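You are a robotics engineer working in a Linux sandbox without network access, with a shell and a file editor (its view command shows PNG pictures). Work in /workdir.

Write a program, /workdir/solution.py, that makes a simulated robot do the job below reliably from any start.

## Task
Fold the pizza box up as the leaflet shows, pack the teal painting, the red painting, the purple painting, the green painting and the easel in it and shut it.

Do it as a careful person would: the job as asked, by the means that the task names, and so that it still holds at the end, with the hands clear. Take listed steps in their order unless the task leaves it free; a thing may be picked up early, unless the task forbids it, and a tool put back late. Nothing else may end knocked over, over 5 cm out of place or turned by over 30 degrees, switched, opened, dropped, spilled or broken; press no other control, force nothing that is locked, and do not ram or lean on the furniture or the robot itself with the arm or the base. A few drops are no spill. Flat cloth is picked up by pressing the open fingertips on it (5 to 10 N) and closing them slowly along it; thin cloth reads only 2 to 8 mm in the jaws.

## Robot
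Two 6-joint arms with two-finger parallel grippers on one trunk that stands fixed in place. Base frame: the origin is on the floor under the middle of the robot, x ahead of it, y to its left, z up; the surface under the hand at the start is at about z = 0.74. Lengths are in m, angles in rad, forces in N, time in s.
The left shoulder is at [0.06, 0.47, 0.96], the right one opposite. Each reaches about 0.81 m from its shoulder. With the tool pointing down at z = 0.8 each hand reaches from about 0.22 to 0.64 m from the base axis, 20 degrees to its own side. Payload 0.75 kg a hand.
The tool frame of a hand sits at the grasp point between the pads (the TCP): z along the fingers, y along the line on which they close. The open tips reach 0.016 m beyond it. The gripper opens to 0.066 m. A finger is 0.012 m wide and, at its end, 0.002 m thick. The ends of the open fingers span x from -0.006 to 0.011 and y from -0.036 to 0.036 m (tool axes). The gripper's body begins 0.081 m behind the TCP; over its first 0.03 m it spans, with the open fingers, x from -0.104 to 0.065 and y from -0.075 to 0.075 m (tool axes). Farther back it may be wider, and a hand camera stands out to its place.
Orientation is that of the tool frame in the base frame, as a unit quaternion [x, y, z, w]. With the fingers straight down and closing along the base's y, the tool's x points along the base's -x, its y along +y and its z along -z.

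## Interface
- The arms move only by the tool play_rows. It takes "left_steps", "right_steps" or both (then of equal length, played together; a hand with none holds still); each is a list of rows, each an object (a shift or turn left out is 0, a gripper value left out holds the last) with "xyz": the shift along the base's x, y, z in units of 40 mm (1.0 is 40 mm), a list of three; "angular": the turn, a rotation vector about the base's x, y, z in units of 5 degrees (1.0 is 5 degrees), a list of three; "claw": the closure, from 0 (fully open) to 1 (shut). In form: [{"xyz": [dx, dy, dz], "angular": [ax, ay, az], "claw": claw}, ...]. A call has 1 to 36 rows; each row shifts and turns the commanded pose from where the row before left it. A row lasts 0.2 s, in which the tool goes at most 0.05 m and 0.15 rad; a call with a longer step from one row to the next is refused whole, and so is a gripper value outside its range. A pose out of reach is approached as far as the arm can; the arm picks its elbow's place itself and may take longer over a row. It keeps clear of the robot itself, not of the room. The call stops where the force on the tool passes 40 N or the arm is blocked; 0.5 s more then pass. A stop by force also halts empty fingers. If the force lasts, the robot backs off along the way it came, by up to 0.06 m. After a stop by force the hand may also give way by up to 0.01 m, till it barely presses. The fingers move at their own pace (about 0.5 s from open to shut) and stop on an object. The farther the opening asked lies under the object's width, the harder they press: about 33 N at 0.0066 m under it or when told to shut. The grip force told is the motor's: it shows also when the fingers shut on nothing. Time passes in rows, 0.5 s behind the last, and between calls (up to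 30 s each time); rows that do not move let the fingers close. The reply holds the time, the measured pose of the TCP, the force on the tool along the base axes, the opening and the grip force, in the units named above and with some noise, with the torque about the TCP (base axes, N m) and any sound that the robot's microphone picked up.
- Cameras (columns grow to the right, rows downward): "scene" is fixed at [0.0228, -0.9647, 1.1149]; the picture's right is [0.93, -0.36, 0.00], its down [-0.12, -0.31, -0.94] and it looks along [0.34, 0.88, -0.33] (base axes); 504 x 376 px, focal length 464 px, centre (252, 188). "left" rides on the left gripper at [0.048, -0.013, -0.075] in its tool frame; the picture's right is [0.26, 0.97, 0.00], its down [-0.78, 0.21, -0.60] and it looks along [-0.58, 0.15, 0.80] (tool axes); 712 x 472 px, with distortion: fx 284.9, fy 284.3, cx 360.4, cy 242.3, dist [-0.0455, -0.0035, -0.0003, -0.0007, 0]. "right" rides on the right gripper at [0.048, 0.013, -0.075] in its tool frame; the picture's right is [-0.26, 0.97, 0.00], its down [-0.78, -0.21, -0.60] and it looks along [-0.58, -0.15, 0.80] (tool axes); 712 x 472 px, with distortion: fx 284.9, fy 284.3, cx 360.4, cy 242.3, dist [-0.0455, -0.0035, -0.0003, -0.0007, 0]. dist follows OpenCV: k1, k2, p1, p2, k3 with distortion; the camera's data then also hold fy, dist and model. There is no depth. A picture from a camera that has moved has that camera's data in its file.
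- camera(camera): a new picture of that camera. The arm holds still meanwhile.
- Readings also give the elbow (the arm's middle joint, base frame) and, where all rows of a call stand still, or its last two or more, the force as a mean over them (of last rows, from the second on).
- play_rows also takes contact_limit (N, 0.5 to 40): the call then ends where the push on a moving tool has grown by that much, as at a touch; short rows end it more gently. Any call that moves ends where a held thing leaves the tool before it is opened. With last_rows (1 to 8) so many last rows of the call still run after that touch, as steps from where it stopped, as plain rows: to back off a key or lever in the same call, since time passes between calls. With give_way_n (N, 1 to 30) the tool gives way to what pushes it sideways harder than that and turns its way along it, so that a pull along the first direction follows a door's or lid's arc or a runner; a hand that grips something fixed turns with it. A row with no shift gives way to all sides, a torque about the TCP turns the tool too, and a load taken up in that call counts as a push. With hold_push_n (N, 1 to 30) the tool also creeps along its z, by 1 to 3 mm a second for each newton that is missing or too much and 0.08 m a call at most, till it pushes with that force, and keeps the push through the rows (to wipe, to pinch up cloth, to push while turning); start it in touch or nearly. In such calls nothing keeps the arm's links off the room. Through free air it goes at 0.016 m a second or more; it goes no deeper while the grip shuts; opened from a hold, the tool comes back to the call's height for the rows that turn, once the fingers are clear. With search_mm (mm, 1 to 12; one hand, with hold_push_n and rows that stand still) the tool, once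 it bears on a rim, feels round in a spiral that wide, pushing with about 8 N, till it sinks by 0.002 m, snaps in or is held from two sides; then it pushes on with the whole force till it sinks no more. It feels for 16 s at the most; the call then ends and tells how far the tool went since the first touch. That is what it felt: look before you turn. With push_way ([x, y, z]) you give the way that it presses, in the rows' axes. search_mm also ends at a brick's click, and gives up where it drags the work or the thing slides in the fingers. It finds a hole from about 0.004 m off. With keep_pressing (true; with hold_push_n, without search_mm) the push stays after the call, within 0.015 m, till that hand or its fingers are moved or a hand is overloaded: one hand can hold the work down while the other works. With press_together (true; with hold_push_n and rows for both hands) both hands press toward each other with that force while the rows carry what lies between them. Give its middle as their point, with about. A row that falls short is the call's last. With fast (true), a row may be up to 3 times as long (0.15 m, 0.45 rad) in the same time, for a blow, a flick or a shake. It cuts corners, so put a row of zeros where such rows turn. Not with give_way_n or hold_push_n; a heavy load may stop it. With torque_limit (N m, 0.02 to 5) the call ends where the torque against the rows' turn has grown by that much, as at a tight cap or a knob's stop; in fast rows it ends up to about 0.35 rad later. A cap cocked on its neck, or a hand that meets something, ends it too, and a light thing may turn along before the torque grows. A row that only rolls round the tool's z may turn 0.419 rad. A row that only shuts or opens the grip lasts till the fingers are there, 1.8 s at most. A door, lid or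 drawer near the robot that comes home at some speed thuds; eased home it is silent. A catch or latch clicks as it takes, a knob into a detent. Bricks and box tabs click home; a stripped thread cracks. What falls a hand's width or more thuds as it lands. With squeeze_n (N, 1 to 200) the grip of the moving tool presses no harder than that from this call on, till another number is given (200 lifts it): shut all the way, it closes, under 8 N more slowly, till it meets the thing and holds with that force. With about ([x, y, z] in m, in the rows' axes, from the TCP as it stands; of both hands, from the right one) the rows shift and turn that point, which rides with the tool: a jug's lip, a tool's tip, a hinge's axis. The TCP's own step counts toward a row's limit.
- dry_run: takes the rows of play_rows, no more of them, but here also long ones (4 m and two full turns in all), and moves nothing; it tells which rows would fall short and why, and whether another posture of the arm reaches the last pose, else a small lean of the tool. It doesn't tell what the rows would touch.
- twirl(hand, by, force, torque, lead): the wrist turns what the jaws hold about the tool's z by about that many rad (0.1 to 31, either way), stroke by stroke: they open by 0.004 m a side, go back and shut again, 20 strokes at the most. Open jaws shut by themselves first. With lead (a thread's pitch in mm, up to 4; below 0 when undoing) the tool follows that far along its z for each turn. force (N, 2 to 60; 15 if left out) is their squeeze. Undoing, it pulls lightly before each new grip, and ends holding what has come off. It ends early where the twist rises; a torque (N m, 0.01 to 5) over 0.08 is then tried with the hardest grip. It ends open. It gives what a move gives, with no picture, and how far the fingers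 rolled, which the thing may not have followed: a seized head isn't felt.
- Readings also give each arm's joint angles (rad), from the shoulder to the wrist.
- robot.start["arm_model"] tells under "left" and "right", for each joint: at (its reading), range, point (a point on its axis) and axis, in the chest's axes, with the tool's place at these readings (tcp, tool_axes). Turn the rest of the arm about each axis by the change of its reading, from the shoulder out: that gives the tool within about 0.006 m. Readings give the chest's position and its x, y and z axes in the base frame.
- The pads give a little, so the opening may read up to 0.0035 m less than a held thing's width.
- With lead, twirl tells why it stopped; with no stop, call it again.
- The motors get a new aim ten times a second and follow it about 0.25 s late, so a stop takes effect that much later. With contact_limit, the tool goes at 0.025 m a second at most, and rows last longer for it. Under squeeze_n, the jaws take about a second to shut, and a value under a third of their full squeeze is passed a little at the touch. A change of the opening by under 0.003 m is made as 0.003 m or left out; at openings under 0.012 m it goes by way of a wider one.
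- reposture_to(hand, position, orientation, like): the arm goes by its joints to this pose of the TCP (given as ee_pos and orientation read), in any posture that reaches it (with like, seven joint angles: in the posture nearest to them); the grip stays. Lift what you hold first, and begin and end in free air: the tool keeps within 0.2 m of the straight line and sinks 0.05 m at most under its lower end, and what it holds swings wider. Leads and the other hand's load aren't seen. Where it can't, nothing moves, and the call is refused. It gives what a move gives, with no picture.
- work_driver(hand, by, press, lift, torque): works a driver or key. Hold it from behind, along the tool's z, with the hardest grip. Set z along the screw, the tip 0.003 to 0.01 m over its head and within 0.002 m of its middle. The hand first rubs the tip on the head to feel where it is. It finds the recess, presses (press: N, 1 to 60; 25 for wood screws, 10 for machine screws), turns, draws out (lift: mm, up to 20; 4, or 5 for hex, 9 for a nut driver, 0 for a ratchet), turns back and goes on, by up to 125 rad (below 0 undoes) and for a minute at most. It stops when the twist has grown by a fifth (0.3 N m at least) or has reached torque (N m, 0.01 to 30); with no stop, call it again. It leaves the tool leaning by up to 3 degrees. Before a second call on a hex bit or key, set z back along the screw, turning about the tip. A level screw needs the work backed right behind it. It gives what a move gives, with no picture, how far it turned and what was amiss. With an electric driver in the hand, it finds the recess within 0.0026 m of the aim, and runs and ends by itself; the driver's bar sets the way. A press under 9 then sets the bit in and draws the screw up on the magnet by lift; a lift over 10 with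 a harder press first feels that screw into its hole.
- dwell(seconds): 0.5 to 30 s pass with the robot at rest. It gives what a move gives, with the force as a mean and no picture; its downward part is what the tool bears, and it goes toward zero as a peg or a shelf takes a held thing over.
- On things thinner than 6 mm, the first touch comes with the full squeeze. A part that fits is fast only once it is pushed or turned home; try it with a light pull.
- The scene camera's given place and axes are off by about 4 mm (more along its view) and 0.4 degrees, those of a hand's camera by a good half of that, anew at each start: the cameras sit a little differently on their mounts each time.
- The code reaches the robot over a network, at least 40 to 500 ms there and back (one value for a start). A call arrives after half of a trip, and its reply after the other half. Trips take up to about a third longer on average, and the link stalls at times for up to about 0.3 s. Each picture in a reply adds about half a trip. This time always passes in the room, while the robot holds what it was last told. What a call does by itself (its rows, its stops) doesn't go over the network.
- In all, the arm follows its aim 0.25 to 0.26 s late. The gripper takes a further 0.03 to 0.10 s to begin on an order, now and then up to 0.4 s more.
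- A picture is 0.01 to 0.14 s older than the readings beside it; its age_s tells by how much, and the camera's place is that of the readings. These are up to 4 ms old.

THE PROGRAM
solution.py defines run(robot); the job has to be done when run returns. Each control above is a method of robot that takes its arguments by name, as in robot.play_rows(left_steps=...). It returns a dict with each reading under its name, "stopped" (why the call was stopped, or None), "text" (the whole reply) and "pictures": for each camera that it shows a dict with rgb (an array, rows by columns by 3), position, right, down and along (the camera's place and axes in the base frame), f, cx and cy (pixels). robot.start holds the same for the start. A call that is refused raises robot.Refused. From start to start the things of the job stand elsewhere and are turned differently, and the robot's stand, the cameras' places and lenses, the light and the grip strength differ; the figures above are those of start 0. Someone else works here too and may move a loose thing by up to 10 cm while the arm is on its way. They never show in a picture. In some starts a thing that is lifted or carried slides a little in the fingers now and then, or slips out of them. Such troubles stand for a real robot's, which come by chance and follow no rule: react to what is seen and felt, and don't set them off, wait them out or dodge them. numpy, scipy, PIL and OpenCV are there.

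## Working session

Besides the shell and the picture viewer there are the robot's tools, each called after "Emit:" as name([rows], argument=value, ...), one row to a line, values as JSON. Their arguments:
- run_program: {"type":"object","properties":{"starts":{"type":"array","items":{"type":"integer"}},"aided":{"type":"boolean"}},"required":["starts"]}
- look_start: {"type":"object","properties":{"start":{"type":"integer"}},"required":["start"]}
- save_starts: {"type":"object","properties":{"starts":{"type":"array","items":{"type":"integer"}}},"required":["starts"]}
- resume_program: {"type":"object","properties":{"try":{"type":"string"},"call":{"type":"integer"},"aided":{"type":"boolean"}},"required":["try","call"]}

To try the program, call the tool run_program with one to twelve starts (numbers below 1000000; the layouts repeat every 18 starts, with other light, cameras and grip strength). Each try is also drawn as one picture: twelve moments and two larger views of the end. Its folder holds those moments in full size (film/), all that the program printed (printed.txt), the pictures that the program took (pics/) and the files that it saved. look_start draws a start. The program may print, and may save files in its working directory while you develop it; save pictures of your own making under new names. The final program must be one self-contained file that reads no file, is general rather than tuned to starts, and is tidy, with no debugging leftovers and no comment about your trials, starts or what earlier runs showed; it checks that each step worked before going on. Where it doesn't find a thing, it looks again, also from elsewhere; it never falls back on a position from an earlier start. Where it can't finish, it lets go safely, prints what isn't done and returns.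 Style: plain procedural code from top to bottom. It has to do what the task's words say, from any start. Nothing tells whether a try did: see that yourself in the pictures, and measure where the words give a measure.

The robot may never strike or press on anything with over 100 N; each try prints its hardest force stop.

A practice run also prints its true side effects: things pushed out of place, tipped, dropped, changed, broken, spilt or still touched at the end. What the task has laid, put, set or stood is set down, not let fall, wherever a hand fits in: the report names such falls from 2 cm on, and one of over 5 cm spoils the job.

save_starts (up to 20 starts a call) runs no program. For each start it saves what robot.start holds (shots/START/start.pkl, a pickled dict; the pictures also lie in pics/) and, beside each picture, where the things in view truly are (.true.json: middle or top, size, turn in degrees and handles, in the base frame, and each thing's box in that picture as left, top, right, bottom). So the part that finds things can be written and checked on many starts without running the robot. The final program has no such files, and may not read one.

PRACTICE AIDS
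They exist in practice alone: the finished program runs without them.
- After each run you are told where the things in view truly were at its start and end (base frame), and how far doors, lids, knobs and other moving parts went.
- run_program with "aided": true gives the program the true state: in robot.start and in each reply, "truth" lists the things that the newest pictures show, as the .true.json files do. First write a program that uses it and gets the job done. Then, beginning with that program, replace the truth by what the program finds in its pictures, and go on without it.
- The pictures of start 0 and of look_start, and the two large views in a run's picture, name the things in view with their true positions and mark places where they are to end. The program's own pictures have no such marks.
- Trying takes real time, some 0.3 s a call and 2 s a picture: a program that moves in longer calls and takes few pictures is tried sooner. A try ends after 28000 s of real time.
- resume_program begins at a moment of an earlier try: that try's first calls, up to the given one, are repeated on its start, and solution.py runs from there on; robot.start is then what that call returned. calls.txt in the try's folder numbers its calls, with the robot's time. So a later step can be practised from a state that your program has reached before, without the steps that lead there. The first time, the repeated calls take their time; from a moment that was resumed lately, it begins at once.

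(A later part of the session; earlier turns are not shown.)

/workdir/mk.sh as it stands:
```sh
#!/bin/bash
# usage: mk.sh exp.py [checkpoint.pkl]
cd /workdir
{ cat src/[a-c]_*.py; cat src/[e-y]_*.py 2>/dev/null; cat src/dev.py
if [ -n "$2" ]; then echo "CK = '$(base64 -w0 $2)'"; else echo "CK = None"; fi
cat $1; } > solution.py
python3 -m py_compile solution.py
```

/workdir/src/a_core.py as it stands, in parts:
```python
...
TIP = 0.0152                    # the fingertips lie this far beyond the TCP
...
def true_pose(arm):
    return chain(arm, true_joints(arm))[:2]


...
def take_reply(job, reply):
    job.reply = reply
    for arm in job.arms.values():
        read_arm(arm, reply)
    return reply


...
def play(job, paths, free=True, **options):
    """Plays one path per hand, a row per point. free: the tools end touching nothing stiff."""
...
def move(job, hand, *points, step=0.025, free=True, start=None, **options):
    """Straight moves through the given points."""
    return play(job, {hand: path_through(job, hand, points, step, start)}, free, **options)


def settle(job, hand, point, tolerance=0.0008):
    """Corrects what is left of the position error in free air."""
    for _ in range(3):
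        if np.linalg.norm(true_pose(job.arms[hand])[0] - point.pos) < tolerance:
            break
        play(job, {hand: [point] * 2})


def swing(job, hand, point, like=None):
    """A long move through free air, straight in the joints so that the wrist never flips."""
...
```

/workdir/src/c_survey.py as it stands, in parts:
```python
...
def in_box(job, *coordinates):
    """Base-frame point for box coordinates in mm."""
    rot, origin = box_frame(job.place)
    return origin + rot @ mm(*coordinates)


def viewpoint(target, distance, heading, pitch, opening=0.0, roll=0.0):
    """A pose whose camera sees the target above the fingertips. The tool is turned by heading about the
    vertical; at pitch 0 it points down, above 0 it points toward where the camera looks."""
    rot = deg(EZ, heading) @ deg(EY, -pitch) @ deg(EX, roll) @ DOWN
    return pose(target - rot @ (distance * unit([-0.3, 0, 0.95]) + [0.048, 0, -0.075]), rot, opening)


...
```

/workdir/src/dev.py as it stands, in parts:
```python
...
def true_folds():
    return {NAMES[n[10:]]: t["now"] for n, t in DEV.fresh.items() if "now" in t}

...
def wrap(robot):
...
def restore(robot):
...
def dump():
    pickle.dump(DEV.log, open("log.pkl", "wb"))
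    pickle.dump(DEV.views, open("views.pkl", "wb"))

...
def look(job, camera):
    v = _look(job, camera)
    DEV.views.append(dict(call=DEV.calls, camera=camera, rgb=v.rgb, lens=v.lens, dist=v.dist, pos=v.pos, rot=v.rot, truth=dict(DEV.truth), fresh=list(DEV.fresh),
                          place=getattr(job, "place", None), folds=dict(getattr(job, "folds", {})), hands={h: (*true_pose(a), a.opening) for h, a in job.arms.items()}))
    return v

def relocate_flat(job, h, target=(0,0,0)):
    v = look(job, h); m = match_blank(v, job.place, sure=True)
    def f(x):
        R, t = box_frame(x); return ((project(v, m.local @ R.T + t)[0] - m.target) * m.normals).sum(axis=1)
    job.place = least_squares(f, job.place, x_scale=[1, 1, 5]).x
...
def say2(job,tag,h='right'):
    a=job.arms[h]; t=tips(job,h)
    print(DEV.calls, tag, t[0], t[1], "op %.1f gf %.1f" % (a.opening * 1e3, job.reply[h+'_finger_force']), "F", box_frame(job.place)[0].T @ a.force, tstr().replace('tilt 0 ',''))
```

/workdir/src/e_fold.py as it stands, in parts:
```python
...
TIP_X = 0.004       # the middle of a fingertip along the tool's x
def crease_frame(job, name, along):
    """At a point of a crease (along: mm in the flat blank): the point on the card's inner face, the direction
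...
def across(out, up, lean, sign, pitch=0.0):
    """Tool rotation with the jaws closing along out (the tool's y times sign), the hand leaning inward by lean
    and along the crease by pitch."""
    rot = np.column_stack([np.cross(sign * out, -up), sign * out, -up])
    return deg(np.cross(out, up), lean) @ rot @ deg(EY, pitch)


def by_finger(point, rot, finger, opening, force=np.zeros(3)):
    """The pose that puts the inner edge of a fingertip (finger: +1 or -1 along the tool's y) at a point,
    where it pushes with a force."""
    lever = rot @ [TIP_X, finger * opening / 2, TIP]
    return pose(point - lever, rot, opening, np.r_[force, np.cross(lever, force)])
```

Emit:
run_program(starts=[10,5], aided=true)

```text
start 10: the program crashed; ended at 131 s after 61 calls; force stops 0; side effects: none; picture: runs/016_start10/film.png
truly, at the start (base frame, m): pizza box middle [0.386, -0.319, 0.741], turned -161.0 degrees; teal painting middle [0.355, 0.043, 0.757], turned 7.0 degrees; pizza box inside top [0.386, -0.321, 0.743], turned -161.0 degrees; red painting middle [0.444, 0.054, 0.757], turned 8.0 degrees; purple painting middle [0.343, 0.137, 0.757], turned 6.0 degrees; green painting middle [0.432, 0.149, 0.757], turned 9.0 degrees; easel middle [0.375, 0.237, 0.758], turned 7.0 degrees; mini painting board middle [0.387, 0.143, 0.744], turned 7.0 degrees; pizza box left side middle [0.499, -0.279, 0.741], turned to 0.0 degrees (shut 90.0, open 0.0); pizza box front wall middle [0.347, -0.21, 0.741], turned to -0.0 degrees (shut 90.0, open 0.0); pizza box back wall middle [0.424, -0.429, 0.741], turned to -0.0 degrees (shut 90.0, open 0.0); pizza box left front ear middle [0.46, -0.169, 0.741], turned to -0.0 degrees (shut 90.0,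 open 0.0); pizza box left back ear middle [0.537, -0.388, 0.741], turned to 0.0 degrees (shut 90.0, open 0.0); pizza box wall top middle [0.338, -0.184, 0.741], turned to -0.0 degrees (shut 90.0, open 0.0); pizza box right side middle [0.272, -0.359, 0.741], turned to 0.0 degrees (shut 90.0, open 0.0); pizza box inner wall middle [0.329, -0.159, 0.741], turned to 0.0 degrees (shut 90.0, open 0.0)
truly, at the end (base frame, m): pizza box middle [0.437, -0.432, 0.742], turned 165.0 degrees; teal painting middle [0.355, 0.043, 0.757], turned 7.0 degrees; pizza box inside top [0.437, -0.434, 0.743], turned 165.0 degrees; red painting middle [0.444, 0.054, 0.757], turned 8.0 degrees; purple painting middle [0.343, 0.137, 0.757], turned 6.0 degrees; green painting middle [0.432, 0.149, 0.757], turned 9.0 degrees; easel middle [0.375, 0.237, 0.758], turned 7.0 degrees; pizza box left lid wing middle [0.487, -0.682, 0.742], turned to 1.2 degrees (shut 90.0, open 0.0); pizza box left back ear middle [0.525, -0.574, 0.745], turned to -0.1 degrees (shut 90.0, open 0.0); pizza box lid middle [0.38, -0.651, 0.741], turned to 0.0 degrees (shut 90.0, open 0.0); pizza box back wall middle [0.408, -0.544, 0.742], turned to -0.0 degrees (shut 90.0, open 0.0); pizza box left side middle [0.554, -0.462, 0.745], turned to 8.0 degrees (shut 90.0, open 0.0); pizza box lid flap middle [0.354, -0.754, 0.742], turned to 0.0 degrees (shut 90.0, open 0.0); pizza box right lid wing middle [0.272, -0.627, 0.741], turned to -0.0 degrees (shut 90.0, open 0.0); pizza box right back ear middle [0.293, -0.514, 0.749], turned to -0.1 degrees (shut 90.0, open 0.0); pizza box right side middle [0.321, -0.402, 0.749], turned to 17.9 degrees (shut 90.0, open 0.0)
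truly, parts that move: pizza box left side turns from 90 (shut) to 0 (open) degrees: 0 at the start, 0 to 29.4 on the way, 8 at the end; pizza box front wall turns from 90 (shut) to 0 (open) degrees: -0 at the start, -0 to 0.1 on the way, 0.1 at the end; pizza box back wall turns from 90 (shut) to 0 (open) degrees: -0 at the start, -0 to -0 on the way, -0 at the end; pizza box left front ear turns from 90 (shut) to 0 (open) degrees: -0 at the start, -0 to -0 on the way, 0 at the end; pizza box left back ear turns from 90 (shut) to 0 (open) degrees: 0 at the start, -0.1 to 0 on the way, -0.1 at the end; pizza box wall top turns from 90 (shut) to 0 (open) degrees: -0 at the start, -0 to -0 on the way, -0 at the end; pizza box right side turns from 90 (shut) to 0 (open) degrees: 0 at the start, 0 to 42.1 on the way, 17.9 at the end; pizza box inner wall turns from 90 (shut) to 0 (open) degrees: 0 at the start, 0 to 0 on the way, -0 at the end
box 378 -324 741 yaw 20 | fs=10 ns=18
-- flap 18 0.004 12 -4
Traceback (most recent call last):
  File "solution.py", line 774, in run
    try: trial(job,h,*a)
         ~~~~~^^^^^^^^^^
  File "solution.py", line 752, in trial
    swing(job,h,by_finger(c+0.1*up,across(out,up,0,sign),-sign,0.066)); relocate_flat(job,h)
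                                                                        ~~~~~~~~~~~~~^^^^^^^
  File "solution.py", line 738, in relocate_flat
    job.place = least_squares(f, job.place, x_scale=[1, 1, 5]).x
                ~~~~~~~~~~~~~^^^^^^^^^^^^^^^^^^^^^^^^^^^^^^^^^
  File "solution.py", line 737, in f
    R, t = box_frame(x); return ((project(v, m.local @ R.T + t)[0] - m.target) * m.normals).sum(axis=1)
                                             ^^^^^^^
AttributeError: 'NoneType' object has no attribute 'local'

start 5: the program ran to its end; ended at 140 s after 69 calls; force stops 0; side effects: none; picture: runs/016_start5/film.png
truly, at the start (base frame, m): pizza box middle [0.465, -0.241, 0.741], turned -176.0 degrees; teal painting middle [0.482, 0.176, 0.757], turned -111.0 degrees; pizza box inside top [0.465, -0.243, 0.743], turned -176.0 degrees; red painting middle [0.449, 0.092, 0.757], turned -110.0 degrees; purple painting middle [0.57, 0.142, 0.757], turned -112.0 degrees; green painting middle [0.538, 0.058, 0.757], turned -109.0 degrees; easel middle [0.643, 0.066, 0.758], turned -111.0 degrees; pizza box right front ear middle [0.336, -0.133, 0.741], turned to -0.0 degrees (shut 90.0, open 0.0); pizza box right side middle [0.344, -0.25, 0.741], turned to 0.0 degrees (shut 90.0, open 0.0); pizza box front wall middle [0.456, -0.125, 0.741], turned to -0.0 degrees (shut 90.0, open 0.0); pizza box wall top middle [0.454, -0.098, 0.741], turned to -0.0 degrees (shut 90.0, open 0.0); pizza box inner wall middle [0.452, -0.071, 0.741], turned to 0.0 degrees (shut 90.0, open 0.0); mini painting board middle [0.554, 0.1, 0.744], turned -111.0 degrees; pizza box right back ear middle [0.353, -0.365, 0.741], turned to 0.0 degrees (shut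 90.0, open 0.0); pizza box back wall middle [0.474, -0.356, 0.741], turned to -0.0 degrees (shut 90.0, open 0.0); pizza box left front ear middle [0.576, -0.115, 0.741], turned to -0.0 degrees (shut 90.0, open 0.0)
truly, at the end (base frame, m): pizza box middle [0.465, -0.238, 0.742], turned -176.0 degrees; teal painting middle [0.482, 0.176, 0.757], turned -111.0 degrees; pizza box inside top [0.466, -0.24, 0.743], turned -176.0 degrees; red painting middle [0.449, 0.092, 0.757], turned -110.0 degrees; purple painting middle [0.57, 0.142, 0.757], turned -112.0 degrees; green painting middle [0.538, 0.058, 0.757], turned -109.0 degrees; easel middle [0.643, 0.066, 0.758], turned -111.0 degrees; pizza box lid flap middle [0.491, -0.568, 0.748], turned to 18.3 degrees (shut 90.0, open 0.0); pizza box lid middle [0.483, -0.464, 0.741], turned to 0.0 degrees (shut 90.0, open 0.0); pizza box left lid wing middle [0.593, -0.459, 0.742], turned to 0.1 degrees (shut 90.0, open 0.0); pizza box right lid wing middle [0.372, -0.475, 0.742], turned to 0.1 degrees (shut 90.0, open 0.0); pizza box back wall middle [0.474, -0.354, 0.742], turned to -0.0 degrees (shut 90.0, open 0.0); pizza box left back ear middle [0.594, -0.344, 0.742], turned to 0.0 degrees (shut 90.0, open 0.0); pizza box right back ear middle [0.354, -0.362, 0.742], turned to 0.2 degrees (shut 90.0, open 0.0); box leaflet middle [0.75, -0.345, 0.873], turned -87.0 degrees; pizza box left side middle [0.586, -0.229, 0.742], turned to 0.1 degrees (shut 90.0, open 0.0)
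truly, parts that move: pizza box right front ear turns from 90 (shut) to 0 (open) degrees: -0 at the start, -0 to -0 on the way, 0 at the end; pizza box right side turns from 90 (shut) to 0 (open) degrees: 0 at the start, 0 to 14.6 on the way, 0 at the end; pizza box front wall turns from 90 (shut) to 0 (open) degrees: -0 at the start, -0 to -0 on the way, 0 at the end; pizza box wall top turns from 90 (shut) to 0 (open) degrees: -0 at the start, -0 to -0 on the way, -0 at the end; pizza box inner wall turns from 90 (shut) to 0 (open) degrees: 0 at the start, 0 to 0 on the way, -0 at the end; pizza box right back ear turns from 90 (shut) to 0 (open) degrees: 0 at the start, 0 to 0.2 on the way, 0.2 at the end; pizza box back wall turns from 90 (shut) to 0 (open) degrees: -0 at the start, -0 to -0 on the way, -0 at the end; pizza box left front ear turns from 90 (shut) to 0 (open) degrees: -0 at the start, -0 to -0 on the way, 0 at the end

43 lean 1 [147.1   0.5   2.3] [92.2  0.3  1.3] op 54.9 gf 7.2 F [ 6.3  2.9 16.9] box 468 -240 741 yaw 4 | fs=5
44 lean 4 [146.7   0.5   5.3] [92.2  0.3  1.4] op 54.6 gf 6.9 F [ 8.   3.2 15.9] box 468 -240 741 yaw 4 | fs=9
45 lean 7 [146.5   0.4   8.1] [92.3  0.1  1.5] op 54.6 gf 6.2 F [ 7.8  4.1 15.1] box 468 -240 741 yaw 4 | fs=12
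46 lean 10 [145.9   0.4  10.9] [92.1  0.1  1.6] op 54.6 gf 6.5 F [ 9.8  4.1 14.9] box 468 -240 741 yaw 4 | fs=14
47 lean 13 [133.    0.4  10.3] [94.2  0.2  1.8] op 39.7 gf 0.1 F [-3.7  0.3 18.4] box 470 -240 741 yaw 4 | 
48 open [140.1   1.1  14.3] [92.   1.1  3.2] op 49.3 gf 0.0 F [-10.8  -3.8   2.9] box 467 -241 742 yaw 4 | 
49 up [157.4   0.2 111.9] [ 92.4   0.2 100.5] op 66.0 gf 0.1 F [ 2.2  1.  -5.8] box 466 -241 742 yaw 4 | 
-- flap 18 0.004 12 -4
56 down [  18.7 -357.    -4. ] [  18.5 -309.4   -0.9] op 47.7 gf 0.0 F [-7.   2.3 24. ] box 466 -241 742 yaw 4 | 
57 squeeze [  18.7 -355.4   -3.9] [  18.4 -309.9   -0.9] op 45.6 gf 9.8 F [-5.7  2.3 25.9] box 466 -241 742 yaw 4 | 
58 lean 1 [  18.6 -355.1    0.7] [  18.3 -309.5   -0.6] op 45.6 gf 9.5 F [ 7.  -1.2 13.4] box 466 -241 742 yaw 4 | flap=6
59 lean 4 [  18.5 -354.9    3. ] [  18.2 -309.7   -0.4] op 45.3 gf 9.6 F [ 7.8 -1.8 14.2] box 466 -241 742 yaw 4 | flap=9
60 lean 7 [  18.6 -354.2    5.3] [  18.3 -309.6   -0.4] op 45.0 gf 9.5 F [ 2.8 -0.9 13.3] box 466 -241 742 yaw 4 | flap=13
61 lean 10 [  19.  -353.9    7.8] [  18.7 -309.6   -0.3] op 45.0 gf 9.5 F [ 6.6 -2.  15.2] box 466 -241 742 yaw 4 | flap=16
62 lean 13 [  18.6 -353.    10. ] [  18.3 -309.2   -0.3] op 45.0 gf 9.4 F [ 6.1 -1.5 14.7] box 466 -241 742 yaw 4 | flap=20
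63 lean 16 [  18.7 -352.2   12.4] [  18.3 -309.4   -0.2] op 44.6 gf 10.2 F [ 7.5 -1.1 14.7] box 466 -241 742 yaw 4 | flap=23
64 lean 20 [  18.7 -351.1   15.2] [  18.4 -309.5   -0.1] op 44.3 gf 9.5 F [ 0.6 -0.  28.6] box 466 -241 742 yaw 4 | flap=28
65 lean 25 [  18.8 -349.    18.8] [  18.5 -309.4    0.3] op 43.7 gf 9.6 F [ 1.5  0.4 29.1] box 466 -241 742 yaw 4 | flap=33
66 lean 32 [  18.5 -346.9   21.3] [  18.3 -313.5    0.5] op 39.4 gf 6.7 F [ 3.1 -1.1 25. ] box 466 -241 742 yaw 4 | flap=38
67 lean 40 [  18.4 -344.9   23.7] [  18.2 -316.1    0.1] op 37.2 gf 9.4 F [-4.2 -0.8 27.4] box 466 -241 742 yaw 4 | flap=43
68 open [  16.5 -347.4   32.1] [  16.5 -311.8    1.8] op 46.8 gf 0.1 F [ 9.8  0.8 -5.3] box 466 -240 742 yaw 4 | flap=18
69 up [  18.7 -374.1  110.8] [  18.6 -309.1   99.1] op 66.0 gf 0.1 F [ 0.8 -1.1 -6.3] box 465 -238 742 yaw 4 | flap=18
```

```bash
cd /workdir && head -32 runs/016_start10/printed.txt | cut -c1-150; head -22 runs/016_start5/printed.txt | cut -c1-150
```

```text
CHECKPOINT cal call 23 t 58 box 386 -319 741 yaw 19 tilt 0 | 
-- near side 18 0.004 12 -3.5
30 down [-95.4  -0.4   3.1] [-149.9   -0.4   -0.1] op 54.6 gf 0.1 F [ 3.2  0.8 22.3] box 386 -319 741 yaw 19 | 
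31 squeeze [-100.8   -0.3    2.2] [-147.    -0.4   -0.2] op 46.2 gf 9.6 F [ 0.9  0.  29. ] box 382 -320 741 yaw 20 | 
32 lean 1 [-100.7   -0.1    2.4] [-146.8   -0.2    3.3] op 46.1 gf 9.5 F [-7.8 -3.6 29. ] box 382 -320 741 yaw 20 | ns=4
33 lean 4 [-100.6    0.     2.7] [-146.6   -0.1    6. ] op 46.1 gf 10.0 F [-7.  -2.2 26.8] box 382 -320 741 yaw 20 | ns=7
34 lean 7 [-100.4   -0.2    2.5] [-146.2   -0.3    7.8] op 46.1 gf 9.6 F [-6.4 -1.5 25.4] box 382 -320 741 yaw 20 | ns=10
35 lean 10 [-100.3   -0.2    2.6] [-145.6   -0.4   10.3] op 45.9 gf 10.1 F [-7.3 -0.9 25.9] box 382 -320 741 yaw 20 | ns=12
36 lean 13 [-100.1   -0.1    2.8] [-144.9   -0.3   12.8] op 45.9 gf 9.2 F [-9.3 -0.8 27.2] box 382 -320 741 yaw 20 | ns=16
37 lean 16 [-100.    -0.1    2.9] [-144.    -0.2   15. ] op 45.7 gf 9.9 F [-10.4  -1.   29.2] box 382 -320 741 yaw 20 | ns=18
38 lean 20 [-99.7  -0.1   3. ] [-142.7   -0.2   18.5] op 45.7 gf 9.7 F [-11.9  -1.2  33.3] box 383 -320 741 yaw 20 | ns=23
39 lean 25 [-99.5   0.2   3.2] [-141.    -0.1   22.2] op 45.6 gf 9.8 F [-10.4  -0.9  31.5] box 383 -320 741 yaw 20 | ns=28
40 lean 32 [-99.2   0.2   3.3] [-138.     0.    26.8] op 45.4 gf 9.8 F [-11.9  -1.1  34.1] box 383 -320 741 yaw 20 | ns=34
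41 lean 40 [-98.8   0.1   3.3] [-133.9   -0.1   31.8] op 45.2 gf 9.6 F [-13.7  -1.2  34.5] box 383 -319 741 yaw 20 | ns=42
42 open [-100.6   -0.1    5.1] [-142.9   -0.2   40.5] op 55.1 gf 0.1 F [ 8.2  1.7 -4.4] box 383 -319 742 yaw 20 | ns=18
43 up [-99.7   1.4 101.6] [-164.7    1.1  113. ] op 66.0 gf 0.0 F [-0.  -0.4 -5.6] box 385 -319 742 yaw 19 | ns=18
-- far side 18 0.008 9 -3.5
47 down [148.3  -0.2   1.5] [91.1 -0.3  4.6] op 57.3 gf 0.0 F [-11.3  -1.   30.8] box 385 -319 742 yaw 19 | ns=18
48 squeeze [146.9  -0.1   1.5] [95.7 -0.1  4. ] op 51.2 gf 8.7 F [-10.2  -2.   30.8] box 386 -319 741 yaw 19 | ns=18
49 lean 1 [146.3   0.1   5.4] [95.5  0.   4.4] op 50.8 gf 8.2 F [ 6.7  0.3 16. ] box 386 -319 741 yaw 19 | fs=4 ns=18
50 lean 4 [146.3   0.2   8.1] [95.6  0.1  4.4] op 50.8 gf 8.6 F [10.   1.3 14.4] box 386 -319 741 yaw 19 | fs=8 ns=18
51 lean 7 [145.5   0.1  10.9] [95.2 -0.   4.6] op 50.7 gf 8.2 F [ 9.4  0.7 13.3] box 386 -319 741 yaw 19 | fs=11 ns=18
52 lean 10 [145.    0.1  13.1] [95.2  0.1  4.4] op 50.5 gf 7.1 F [10.1  0.7 14.2] box 386 -319 741 yaw 19 | fs=14 ns=18
53 lean 13 [144.2  -0.   15.5] [95.2 -0.2  4.5] op 50.3 gf 6.9 F [11.   0.5 13.4] box 386 -319 741 yaw 19 | fs=17 ns=18
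54 lean 16 [143.2   0.   18.1] [94.9 -0.   4.5] op 50.2 gf 6.7 F [10.9  1.2 13.3] box 386 -319 741 yaw 19 | fs=20 ns=18
55 lean 20 [141.6   0.   21.1] [94.5 -0.   4.5] op 50.0 gf 5.4 F [12.1  0.9 13.8] box 386 -319 741 yaw 19 | fs=24 ns=18
56 lean 25 [139.3  -0.1  25. ] [94.5 -0.2  4.6] op 49.3 gf 7.8 F [12.8  1.4 12.4] box 386 -319 741 yaw 19 | fs=29 ns=18
57 lean 32 [106.6  -0.9   7.6] [101.3  -0.9   4.6] op 6.1 gf 0.0 F [-2.   0.9  4.3] box 389 -318 741 yaw 19 | fs=10 ns=18
  TXT 58 right hand out of reach, approached as far as the arm can: row 1 (row 1: the arm can't take that pose from this posture; short by 0.005 m and
58 open [102.2  -1.3   6.8] [98.  -1.2  4.3] op 4.8 gf 0.0 F [ 6.8 -1.9  2.1] box 385 -321 741 yaw 20 | fs=10 ns=18
  TXT 59 right hand out of reach, approached as far as the arm can: row 1 (row 1: the arm can't take that pose from this posture; short by 0.009 m and
59 up [115.9  -0.3  19.9] [89.9 -0.6  3.8] op 30.6 gf 0.1 F [ 2.  -0.9 10.6] box 378 -324 741 yaw 20 | fs=10 ns=18
CHECKPOINT cal call 20 t 46 box 465 -241 741 yaw 4 tilt 0 | 
-- near side 18 0.004 12 -3.5
27 down [-93.5  -0.    3.5] [-149.2   -0.2    0.2] op 55.8 gf 0.0 F [-0.7  1.  27.6] box 465 -241 741 yaw 4 | 
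28 squeeze [-101.4   -0.2    3. ] [-145.    -0.4    0.6] op 43.7 gf 10.2 F [-1.6  0.9 28.7] box 463 -241 742 yaw 5 | 
29 lean 1 [-101.3    0.2    3.1] [-145.    -0.1    3.5] op 43.7 gf 9.9 F [-5.4 -3.4 23.6] box 463 -241 741 yaw 5 | ns=4
30 lean 4 [-101.2    0.2    3.2] [-144.8   -0.     6. ] op 43.7 gf 9.5 F [-5.8 -4.1 25.1] box 463 -241 741 yaw 5 | ns=7
31 lean 7 [-101.3    0.1    3.2] [-144.7   -0.1    8.2] op 43.7 gf 9.6 F [-6.1 -3.9 25.8] box 463 -241 741 yaw 5 | ns=10
32 lean 10 [-100.9    0.2    3.6] [-144.    -0.1   10.7] op 43.7 gf 10.1 F [-7.2 -5.1 27.6] box 463 -241 741 yaw 5 | ns=12
33 lean 13 [-100.9    0.3    3.7] [-143.6   -0.1   13. ] op 43.7 gf 9.6 F [-8.1 -5.4 28. ] box 463 -241 741 yaw 5 | ns=15
34 lean 16 [-104.4   -0.3    3.2] [-130.8   -0.6   10.3] op 27.3 gf 0.2 F [ 2.3  1.1 18. ] box 460 -241 742 yaw 5 | 
35 open [-101.     0.5    4.9] [-137.     0.3   15.4] op 37.5 gf 0.0 F [ 8.4  3.4 -4.5] box 464 -241 742 yaw 4 | 
36 up [-101.8    0.8  103.2] [-166.8    0.6  114.8] op 66.0 gf 0.1 F [ 1.3  0.6 -6.4] box 466 -240 742 yaw 4 | 
-- far side 18 0.008 9 -3.5
41 down [148.7   0.4  -2.5] [90.2  0.4  0.9] op 58.6 gf 0.0 F [-6.1 -2.1 28.9] box 466 -240 741 yaw 4 | 
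42 squeeze [147.2   0.6  -2.2] [92.1  0.5  0.9] op 55.2 gf 7.8 F [-0.5  0.3 28.3] box 468 -240 741 yaw 4 | 
43 lean 1 [147.1   0.5   2.3] [92.2  0.3  1.3] op 54.9 gf 7.2 F [ 6.3  2.9 16.9] box 468 -240 741 yaw 4 | fs=5
44 lean 4 [146.7   0.5   5.3] [92.2  0.3  1.4] op 54.6 gf 6.9 F [ 8.   3.2 15.9] box 468 -240 741 yaw 4 | fs=9
45 lean 7 [146.5   0.4   8.1] [92.3  0.1  1.5] op 54.6 gf 6.2 F [ 7.8  4.1 15.1] box 468 -240 741 yaw 4 | fs=12
46 lean 10 [145.9   0.4  10.9] [92.1  0.1  1.6] op 54.6 gf 6.5 F [ 9.8  4.1 14.9] box 468 -240 741 yaw 4 | fs=14
47 lean 13 [133.    0.4  10.3] [94.2  0.2  1.8] op 39.7 gf 0.1 F [-3.7  0.3 18.4] box 470 -240 741 yaw 4 | 
48 open [140.1   1.1  14.3] [92.   1.1  3.2] op 49.3 gf 0.0 F [-10.8  -3.8   2.9] box 467 -241 742 yaw 4 | 
49 up [157.4   0.2 111.9] [ 92.4   0.2 100.5] op 66.0 gf 0.1 F [ 2.2  1.  -5.8] box 466 -241 742 yaw 4 | 
```

View /workdir/runs/016_start10/film.png

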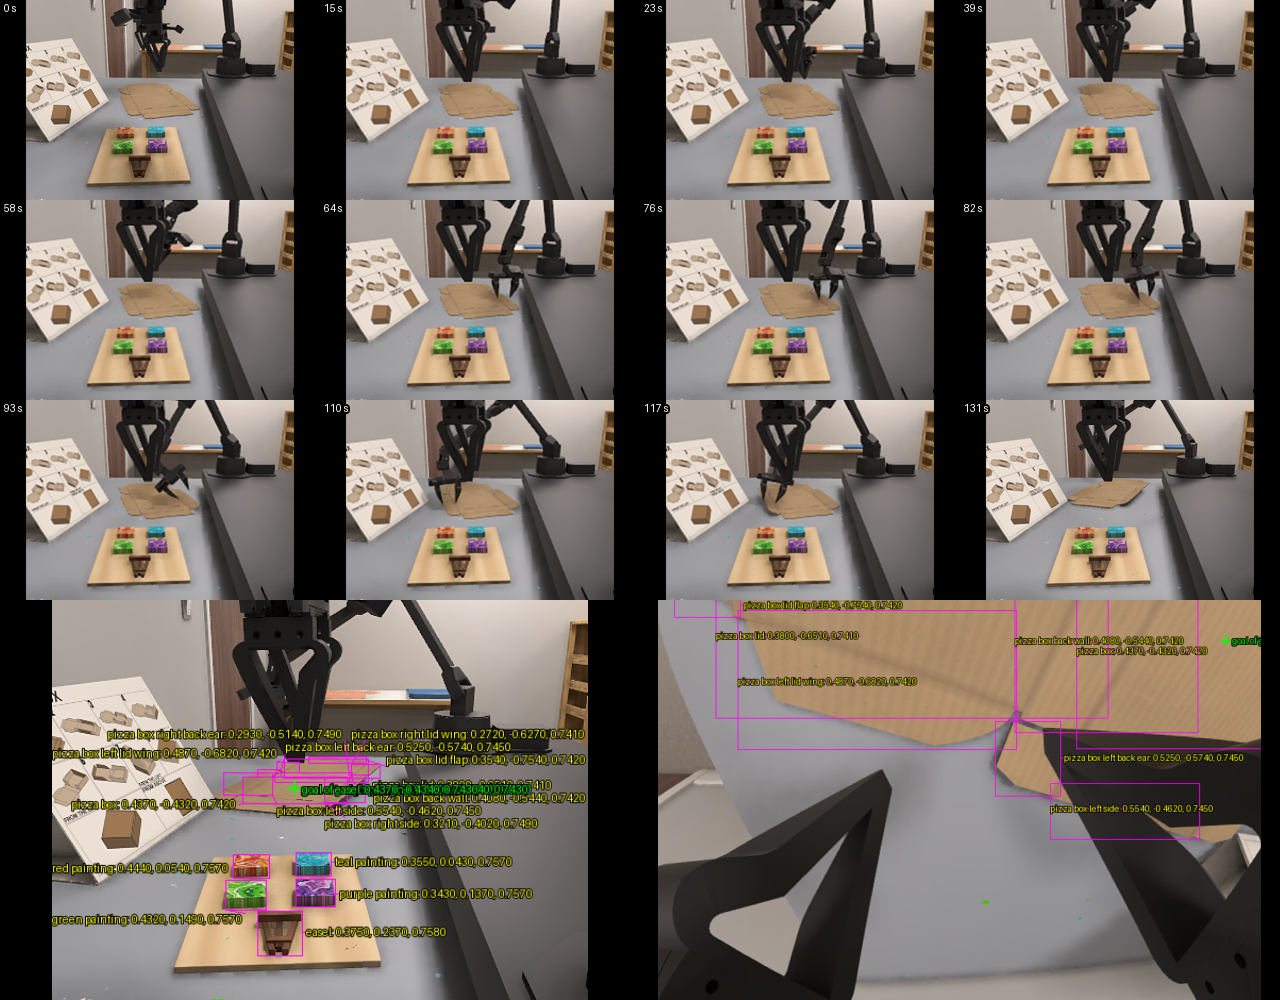

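```bash
cd /workdir && cat > dev/x7.py <<'EOF'

def jaw_at(width,inset,th,lam):
    t,l=np.radians([th,lam]); v=np.array([width*np.cos(t)+0.0015*np.sin(t)+inset,width*np.sin(t)-0.0015*np.cos(t)-0.0015])
    return v@[np.cos(l),np.sin(l)]-max(v@[-np.sin(l),np.cos(l)],0)*0.087
def trial(job,h,name,sign,width,F,inset,sq,l0,along=0):
    arm=job.arms[h]; print('--',name,F,inset,sq,l0)
    c,out,up=crease_frame(job,name,along)
    swing(job,h,by_finger(c+0.1*up,across(out,up,0,sign),-sign,0.066)); relocate_flat(job,h)
    c,out,up=crease_frame(job,name,along)
    A=c-inset*out
    at=lambda l,op,f,z=0: by_finger(A+z*up,across(out,up,l,sign),-sign,op,-f*up)
    op=min(width+inset+0.004,0.066)
    move(job,h,at(l0,op,0,0.008)); settle(job,h,at(l0,op,0,0.008))
    move(job,h,at(l0,op,0),at(l0,op,F),step=0.004,free=False); say2(job,'down')
    def shut(P):
        for q in P: q.opening=0
        return P
    play(job,{h:shut([at(l0,op-0.003,F)]*3)},free=False,squeeze_n=sq); say2(job,'squeeze')
    op=arm.opening; A=true_pose(arm)[0]+true_pose(arm)[1]@[TIP_X,-sign*op/2,TIP]; inset=(c-A)@out
    play(job,{h:shut([at(k,op,F) for k in np.linspace(l0,36,10)[1:]])},free=False); say2(job,'lean')
    l=36
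    for stroke,goal in enumerate((60,80,95,110,120,130,140)):
        op=arm.opening
        th=true_folds()[name]; o2=min(0.066,jaw_at(width,inset,max(th-35,0),0)+0.006)
        move(job,h,at(l,op,5),at(l*0.7,o2,5),at(0,o2,5),start=at(l,op,F),step=0.006,free=False); say2(job,'rest')
        th=true_folds()[name]
        op=max(jaw_at(width,inset,th,0),0.004)
        move(job,h,at(0,op,F),step=0.004,free=False,squeeze_n=sq)
        l=min(36,goal-th); 
        P=[]
        for k in np.linspace(0,1,11):
            P.append(at(k*l,max(jaw_at(width,inset,th+k*(goal-th),k*l),0.0),F))
        if goal<=80: P=shut(P[:1]*2+P)
        play(job,{h:P+P[-1:]*2},free=False); say2(job,'goal %d'%goal)
    op=arm.opening
    move(job,h,at(l,op,5),at(l*0.7,0.05,5),at(20,0.05,0,0.003),at(20,0.05,0,0.1),start=at(l,op,F),step=0.006,free=False); say2(job,'rest')
    for k in range(2): job.robot.dwell(seconds=15); say2(job,'wait')
def run(robot):
    job = restore(wrap(robot)); h='right'
    trial(job,h,'near side',1,0.0482,20,0.012,12,-2.7)
    swing(job,h,viewpoint(in_box(job,-60,0,0),0.25,60,10)); look(job,h)
    dump()
EOF
./mk.sh dev/x7.py runs/016_start5/ck_cal.pkl
```

```text
(no output)
```

Emit:
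resume_program(try="016_start5", call=20, aided=true)

```text
start 5: the program ran to its end; ended at 176 s after 34 calls; force stops 8, the hardest at 40 N; side effects: none; picture: runs/017_start5/film.png
truly, at the start (base frame, m): pizza box middle [0.465, -0.241, 0.741], turned -176.0 degrees; teal painting middle [0.482, 0.176, 0.757], turned -111.0 degrees; pizza box inside top [0.465, -0.243, 0.743], turned -176.0 degrees; red painting middle [0.449, 0.092, 0.757], turned -110.0 degrees; purple painting middle [0.57, 0.142, 0.757], turned -112.0 degrees; green painting middle [0.538, 0.058, 0.757], turned -109.0 degrees; easel middle [0.643, 0.066, 0.758], turned -111.0 degrees; pizza box right front ear middle [0.336, -0.133, 0.741], turned to -0.0 degrees (shut 90.0, open 0.0); pizza box right side middle [0.344, -0.25, 0.741], turned to 0.0 degrees (shut 90.0, open 0.0); pizza box front wall middle [0.456, -0.125, 0.741], turned to -0.0 degrees (shut 90.0, open 0.0); pizza box wall top middle [0.454, -0.098, 0.741], turned to -0.0 degrees (shut 90.0, open 0.0); pizza box inner wall middle [0.452, -0.071, 0.741], turned to 0.0 degrees (shut 90.0, open 0.0); mini painting board middle [0.554, 0.1, 0.744], turned -111.0 degrees; pizza box right back ear middle [0.353, -0.365, 0.741], turned to 0.0 degrees (shut 90.0, open 0.0); pizza box back wall middle [0.474, -0.356, 0.741], turned to -0.0 degrees (shut 90.0, open 0.0); pizza box left front ear middle [0.576, -0.115, 0.741], turned to -0.0 degrees (shut 90.0, open 0.0)
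truly, at the end (base frame, m): pizza box middle [0.472, -0.237, 0.742], turned -176.0 degrees; teal painting middle [0.482, 0.176, 0.757], turned -111.0 degrees; pizza box inside top [0.472, -0.239, 0.743], turned -176.0 degrees; red painting middle [0.449, 0.092, 0.757], turned -110.0 degrees; purple painting middle [0.57, 0.142, 0.757], turned -112.0 degrees; green painting middle [0.538, 0.058, 0.757], turned -109.0 degrees; easel middle [0.643, 0.066, 0.758], turned -111.0 degrees; pizza box right side middle [0.355, -0.245, 0.753], turned to 28.0 degrees (shut 90.0, open 0.0); pizza box right back ear middle [0.363, -0.36, 0.753], turned to 0.0 degrees (shut 90.0, open 0.0); pizza box back wall middle [0.48, -0.353, 0.741], turned to -0.0 degrees (shut 90.0, open 0.0); pizza box right front ear middle [0.347, -0.128, 0.753], turned to -0.0 degrees (shut 90.0, open 0.0); pizza box right lid wing middle [0.378, -0.474, 0.742], turned to 0.0 degrees (shut 90.0, open 0.0); pizza box front wall middle [0.464, -0.122, 0.742], turned to 0.0 degrees (shut 90.0, open 0.0); pizza box lid middle [0.488, -0.463, 0.741], turned to 0.0 degrees (shut 90.0, open 0.0); pizza box wall top middle [0.462, -0.094, 0.742], turned to -0.0 degrees (shut 90.0, open 0.0); pizza box left side middle [0.593, -0.229, 0.742], turned to 0.0 degrees (shut 90.0, open 0.0)
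truly, parts that move: pizza box right front ear turns from 90 (shut) to 0 (open) degrees: -0 at the start, -0 to -0 on the way, -0 at the end; pizza box right side turns from 90 (shut) to 0 (open) degrees: 0 at the start, 0 to 50.1 on the way, 28 at the end; pizza box front wall turns from 90 (shut) to 0 (open) degrees: -0 at the start, -0 to 0.1 on the way, 0 at the end; pizza box wall top turns from 90 (shut) to 0 (open) degrees: -0 at the start, -0 to -0 on the way, -0 at the end; pizza box inner wall turns from 90 (shut) to 0 (open) degrees: 0 at the start, 0 to 0 on the way, -0 at the end; pizza box right back ear turns from 90 (shut) to 0 (open) degrees: 0 at the start, 0 to 0 on the way, 0 at the end; pizza box back wall turns from 90 (shut) to 0 (open) degrees: -0 at the start, -0 to 0.1 on the way, -0 at the end; pizza box left front ear turns from 90 (shut) to 0 (open) degrees: -0 at the start, -0 to -0 on the way, -0 at the end
 3.5] box 469 -240 741 yaw 4 | ns=50
35 rest [-88.9   0.8   2.9] [-149.     0.6    2.5] op 60.1 gf 0.7 F [5.8 4.  3.2] box 473 -240 741 yaw 4 | ns=27
  STOP 37 stopped in row 7 (right hand): the force on the tool passed its limit at 40 N (the readings are from after the stop); the commanded pose is now the me
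37 goal 95 [-92.7   1.    3.8] [-132.5    0.6   14.4] op 41.2 gf 6.0 F [3.3 2.  5. ] box 470 -239 741 yaw 4 | ns=38
38 rest [-89.1   1.    3. ] [-151.1    0.5    2.5] op 62.0 gf 0.2 F [5.6 5.4 1.5] box 472 -239 741 yaw 4 | ns=27
  STOP 39 stopped in row 3 (right hand): the force on the tool passed its limit at 40 N (the readings are from after the stop); the commanded pose is now the me
  STOP 40 stopped in row 8 (right hand): the force on the tool passed its limit at 40 N (the readings are from after the stop); the commanded pose is now the me
40 goal 110 [-90.9   0.9   3.8] [-130.1    0.5   15.6] op 40.9 gf 6.9 F [4.3 2.1 4.7] box 471 -239 741 yaw 4 | ns=40
41 rest [-88.7   0.1   2.8] [-149.8    0.     2.7] op 61.1 gf 1.0 F [5.9 4.3 2.5] box 473 -239 741 yaw 4 | ns=28
  STOP 43 stopped in row 6 (right hand): the force on the tool passed its limit at 40 N (the readings are from after the stop); the commanded pose is now the me
43 goal 120 [-91.1  -0.8   3.3] [-131.1   -0.9   11.9] op 40.9 gf 9.5 F [2.5 1.7 5.4] box 471 -239 741 yaw 4 | ns=37
44 rest [-87.8  -0.1   3.1] [-149.8   -0.4    2.6] op 62.0 gf 0.8 F [7.  5.3 2. ] box 474 -238 741 yaw 4 | ns=28
  STOP 46 stopped in row 6 (right hand): the force on the tool passed its limit at 40 N (the readings are from after the stop); the commanded pose is now the me
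46 goal 130 [-90.4   0.4   3.7] [-130.3    0.2    9.8] op 40.3 gf 4.3 F [4.  1.7 6.2] box 472 -238 741 yaw 4 | ns=34
47 rest [-88.9  -2.6   2.8] [-150.9   -2.3    2.6] op 62.0 gf 0.8 F [7.6 3.  2.2] box 473 -238 741 yaw 4 | ns=28
  STOP 49 stopped in row 5 (right hand): the force on the tool passed its limit at 40 N (the readings are from after the stop); the commanded pose is now the me
49 goal 140 [-90.   -1.8   3.4] [-130.4   -1.8    9.5] op 40.9 gf 5.6 F [3.4 3.1 3.6] box 472 -237 741 yaw 4 | ns=33
50 rest [-90.6  -3.4 100. ] [-138.8   -3.6  117.3] op 51.2 gf 0.1 F [ 1.   0.6 -5.3] box 472 -237 742 yaw 4 | ns=28
51 wait [-90.6  -3.4 100. ] [-138.8   -3.6  117.3] op 51.2 gf 0.1 F [ 1.   0.6 -5.3] box 472 -237 742 yaw 4 | ns=28
52 wait [-90.6  -3.4 100. ] [-138.8   -3.6  117.3] op 51.2 gf 0.1 F [ 1.   0.6 -5.3] box 472 -237 742 yaw 4 | ns=28
```

```bash
cd /workdir && head -12 $(ls -d runs/* | tail -1)/printed.txt | cut -c1-150
```

```text
-- near side 20 0.012 12 -2.7
26 down [-85.9  -0.8   3.1] [-150.3   -0.9    0.4] op 64.5 gf 0.0 F [ 1.2  1.7 27.1] box 465 -241 741 yaw 4 | 
27 squeeze [-89.2  -0.7   2.8] [-145.9   -1.     0.4] op 56.7 gf 9.7 F [-6.  -2.2 28.5] box 463 -241 741 yaw 5 | 
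28 lean [-88.8   0.1   3.1] [-132.2   -0.3   33.5] op 53.0 gf 9.6 F [-12.   -5.6  32.6] box 463 -241 741 yaw 5 | ns=44
29 rest [-90.   -0.1   2.9] [-151.7   -0.5    3.1] op 61.7 gf 0.4 F [ 5.7  3.2 -0.4] box 464 -241 741 yaw 4 | ns=18
  STOP 31 stopped in row 14 (right hand): the force on the tool passed its limit at 40 N (the readings are from after the stop); the commanded pose is
31 goal 60 [-93.5  -0.2   3.5] [-131.4   -0.8   27.7] op 45.0 gf 1.6 F [6.1 2.9 2.9] box 466 -241 741 yaw 4 | ns=50
32 rest [-89.7   0.4   3. ] [-149.1    0.4    2.6] op 59.5 gf 0.2 F [5.7 3.6 2.8] box 470 -240 741 yaw 4 | ns=24
  STOP 34 stopped in row 12 (right hand): the force on the tool passed its limit at 40 N (the readings are from after the stop); the commanded pose is
34 goal 80 [-92.5   0.7   3.8] [-129.1    0.3   20. ] op 40.0 gf 6.1 F [4.9 2.6 3.5] box 469 -240 741 yaw 4 | ns=50
35 rest [-88.9   0.8   2.9] [-149.     0.6    2.5] op 60.1 gf 0.7 F [5.8 4.  3.2] box 473 -240 741 yaw 4 | ns=27
  STOP 37 stopped in row 7 (right hand): the force on the tool passed its limit at 40 N (the readings are from after the stop); the commanded pose is 
```

```bash
cd /workdir && cat > dev/x7.py <<'EOF'

def corner(width,inset,th):
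    t=np.radians(th); return np.array([width*np.cos(t)+0.0015*np.sin(t)+inset,width*np.sin(t)-0.0015*np.cos(t)-0.0015])
def jaw_at(width,inset,th,lam):
    l=np.radians(lam); v=corner(width,inset,th)
    return v@[np.cos(l),np.sin(l)]-max(v@[-np.sin(l),np.cos(l)],0)*0.087
def trial(job,h,name,sign,width,F,inset,sq,l0,along=0):
    arm=job.arms[h]; print('--',name,F,inset,sq,l0)
    c,out,up=crease_frame(job,name,along)
    swing(job,h,by_finger(c+0.1*up,across(out,up,0,sign),-sign,0.066)); relocate_flat(job,h)
    c,out,up=crease_frame(job,name,along)
    A=c-inset*out
    at=lambda l,op,f,z=0: by_finger(A+z*up,across(out,up,l,sign),-sign,op,-f*up)
    op=min(width+inset+0.004,0.066)
    move(job,h,at(l0,op,0,0.008)); settle(job,h,at(l0,op,0,0.008))
    move(job,h,at(l0,op,0),at(l0,op,F),step=0.004,free=False); say2(job,'down')
    def shut(P):
        for q in P: q.opening=0
        return P
    def hold(t):
        take_reply(job,job.robot.dwell(seconds=t)); say2(job,'hold')
    def release(l,th):
        op=arm.opening; o2=min(0.066,jaw_at(width,inset,max(th-30,0),0)+0.006)
        move(job,h,at(l,op,4),at(l*0.7,o2,4),at(0,o2,4),start=at(l,op,F),step=0.006,free=False); say2(job,'rest')
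    play(job,{h:shut([at(l0,op-0.003,F)]*3)},free=False,squeeze_n=sq); say2(job,'squeeze')
    op=arm.opening; A=true_pose(arm)[0]+true_pose(arm)[1]@[TIP_X,-sign*op/2,TIP]; inset=(c-A)@out
    play(job,{h:shut([at(k,op,F) for k in np.linspace(l0,32,14)[1:]])},free=False); say2(job,'lean')
    hold(10); release(32,42)
    F=14
    th=true_folds()[name]; op=jaw_at(width,inset,th,0)
    move(job,h,at(0,op+0.003,F),step=0.004,free=False,squeeze_n=8)
    play(job,{h:shut([at(0,op,F)]*3)},free=False); say2(job,'squeeze')
    v=corner(width,inset,th); P=[]
    for t in np.linspace(th,th+42,14)[1:]:
        w=corner(width,inset,t); depth=v[1]; l=np.degrees(np.arctan2(w[1],w[0])-np.arcsin(depth/np.linalg.norm(w)))
        P.append(at(l,jaw_at(width,inset,t,l),F))
    play(job,{h:shut(P)},free=False); say2(job,'lean %.0f'%l)
    hold(10); release(l,th+42)
    for goal,T in ((100,10),(110,3),(110,20)):
        th=true_folds()[name]; op=jaw_at(width,inset,th,0)
        move(job,h,at(0,op+0.003,F),step=0.004,free=False,squeeze_n=12)
        l=goal-85; P=[at(k*l,max(jaw_at(width,inset,th+k*(goal-th),k*l),0.0),F) for k in np.linspace(0,1,15)]
        print('plan op',P[-1].opening)
        play(job,{h:P},free=False); say2(job,'goal %d'%goal)
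        hold(T); release(l,goal)
    move(job,h,at(0,0.05,0,0.1))
    for k in range(2): job.robot.dwell(seconds=15); say2(job,'wait')
def run(robot):
    job = restore(wrap(robot)); h='right'
    trial(job,h,'near side',1,0.0482,18,0.012,12,-2.7)
    swing(job,h,viewpoint(in_box(job,-60,0,0),0.25,60,10)); look(job,h)
    dump()
EOF
./mk.sh dev/x7.py runs/016_start5/ck_cal.pkl; cat > last.sh <<'EOF'
#!/bin/bash
d=$(ls -d /workdir/runs/* | tail -1); echo $d; head -${1:-14} $d/printed.txt | cut -c1-${2:-160}
EOF
chmod +x last.sh
```

```text
(no output)
```

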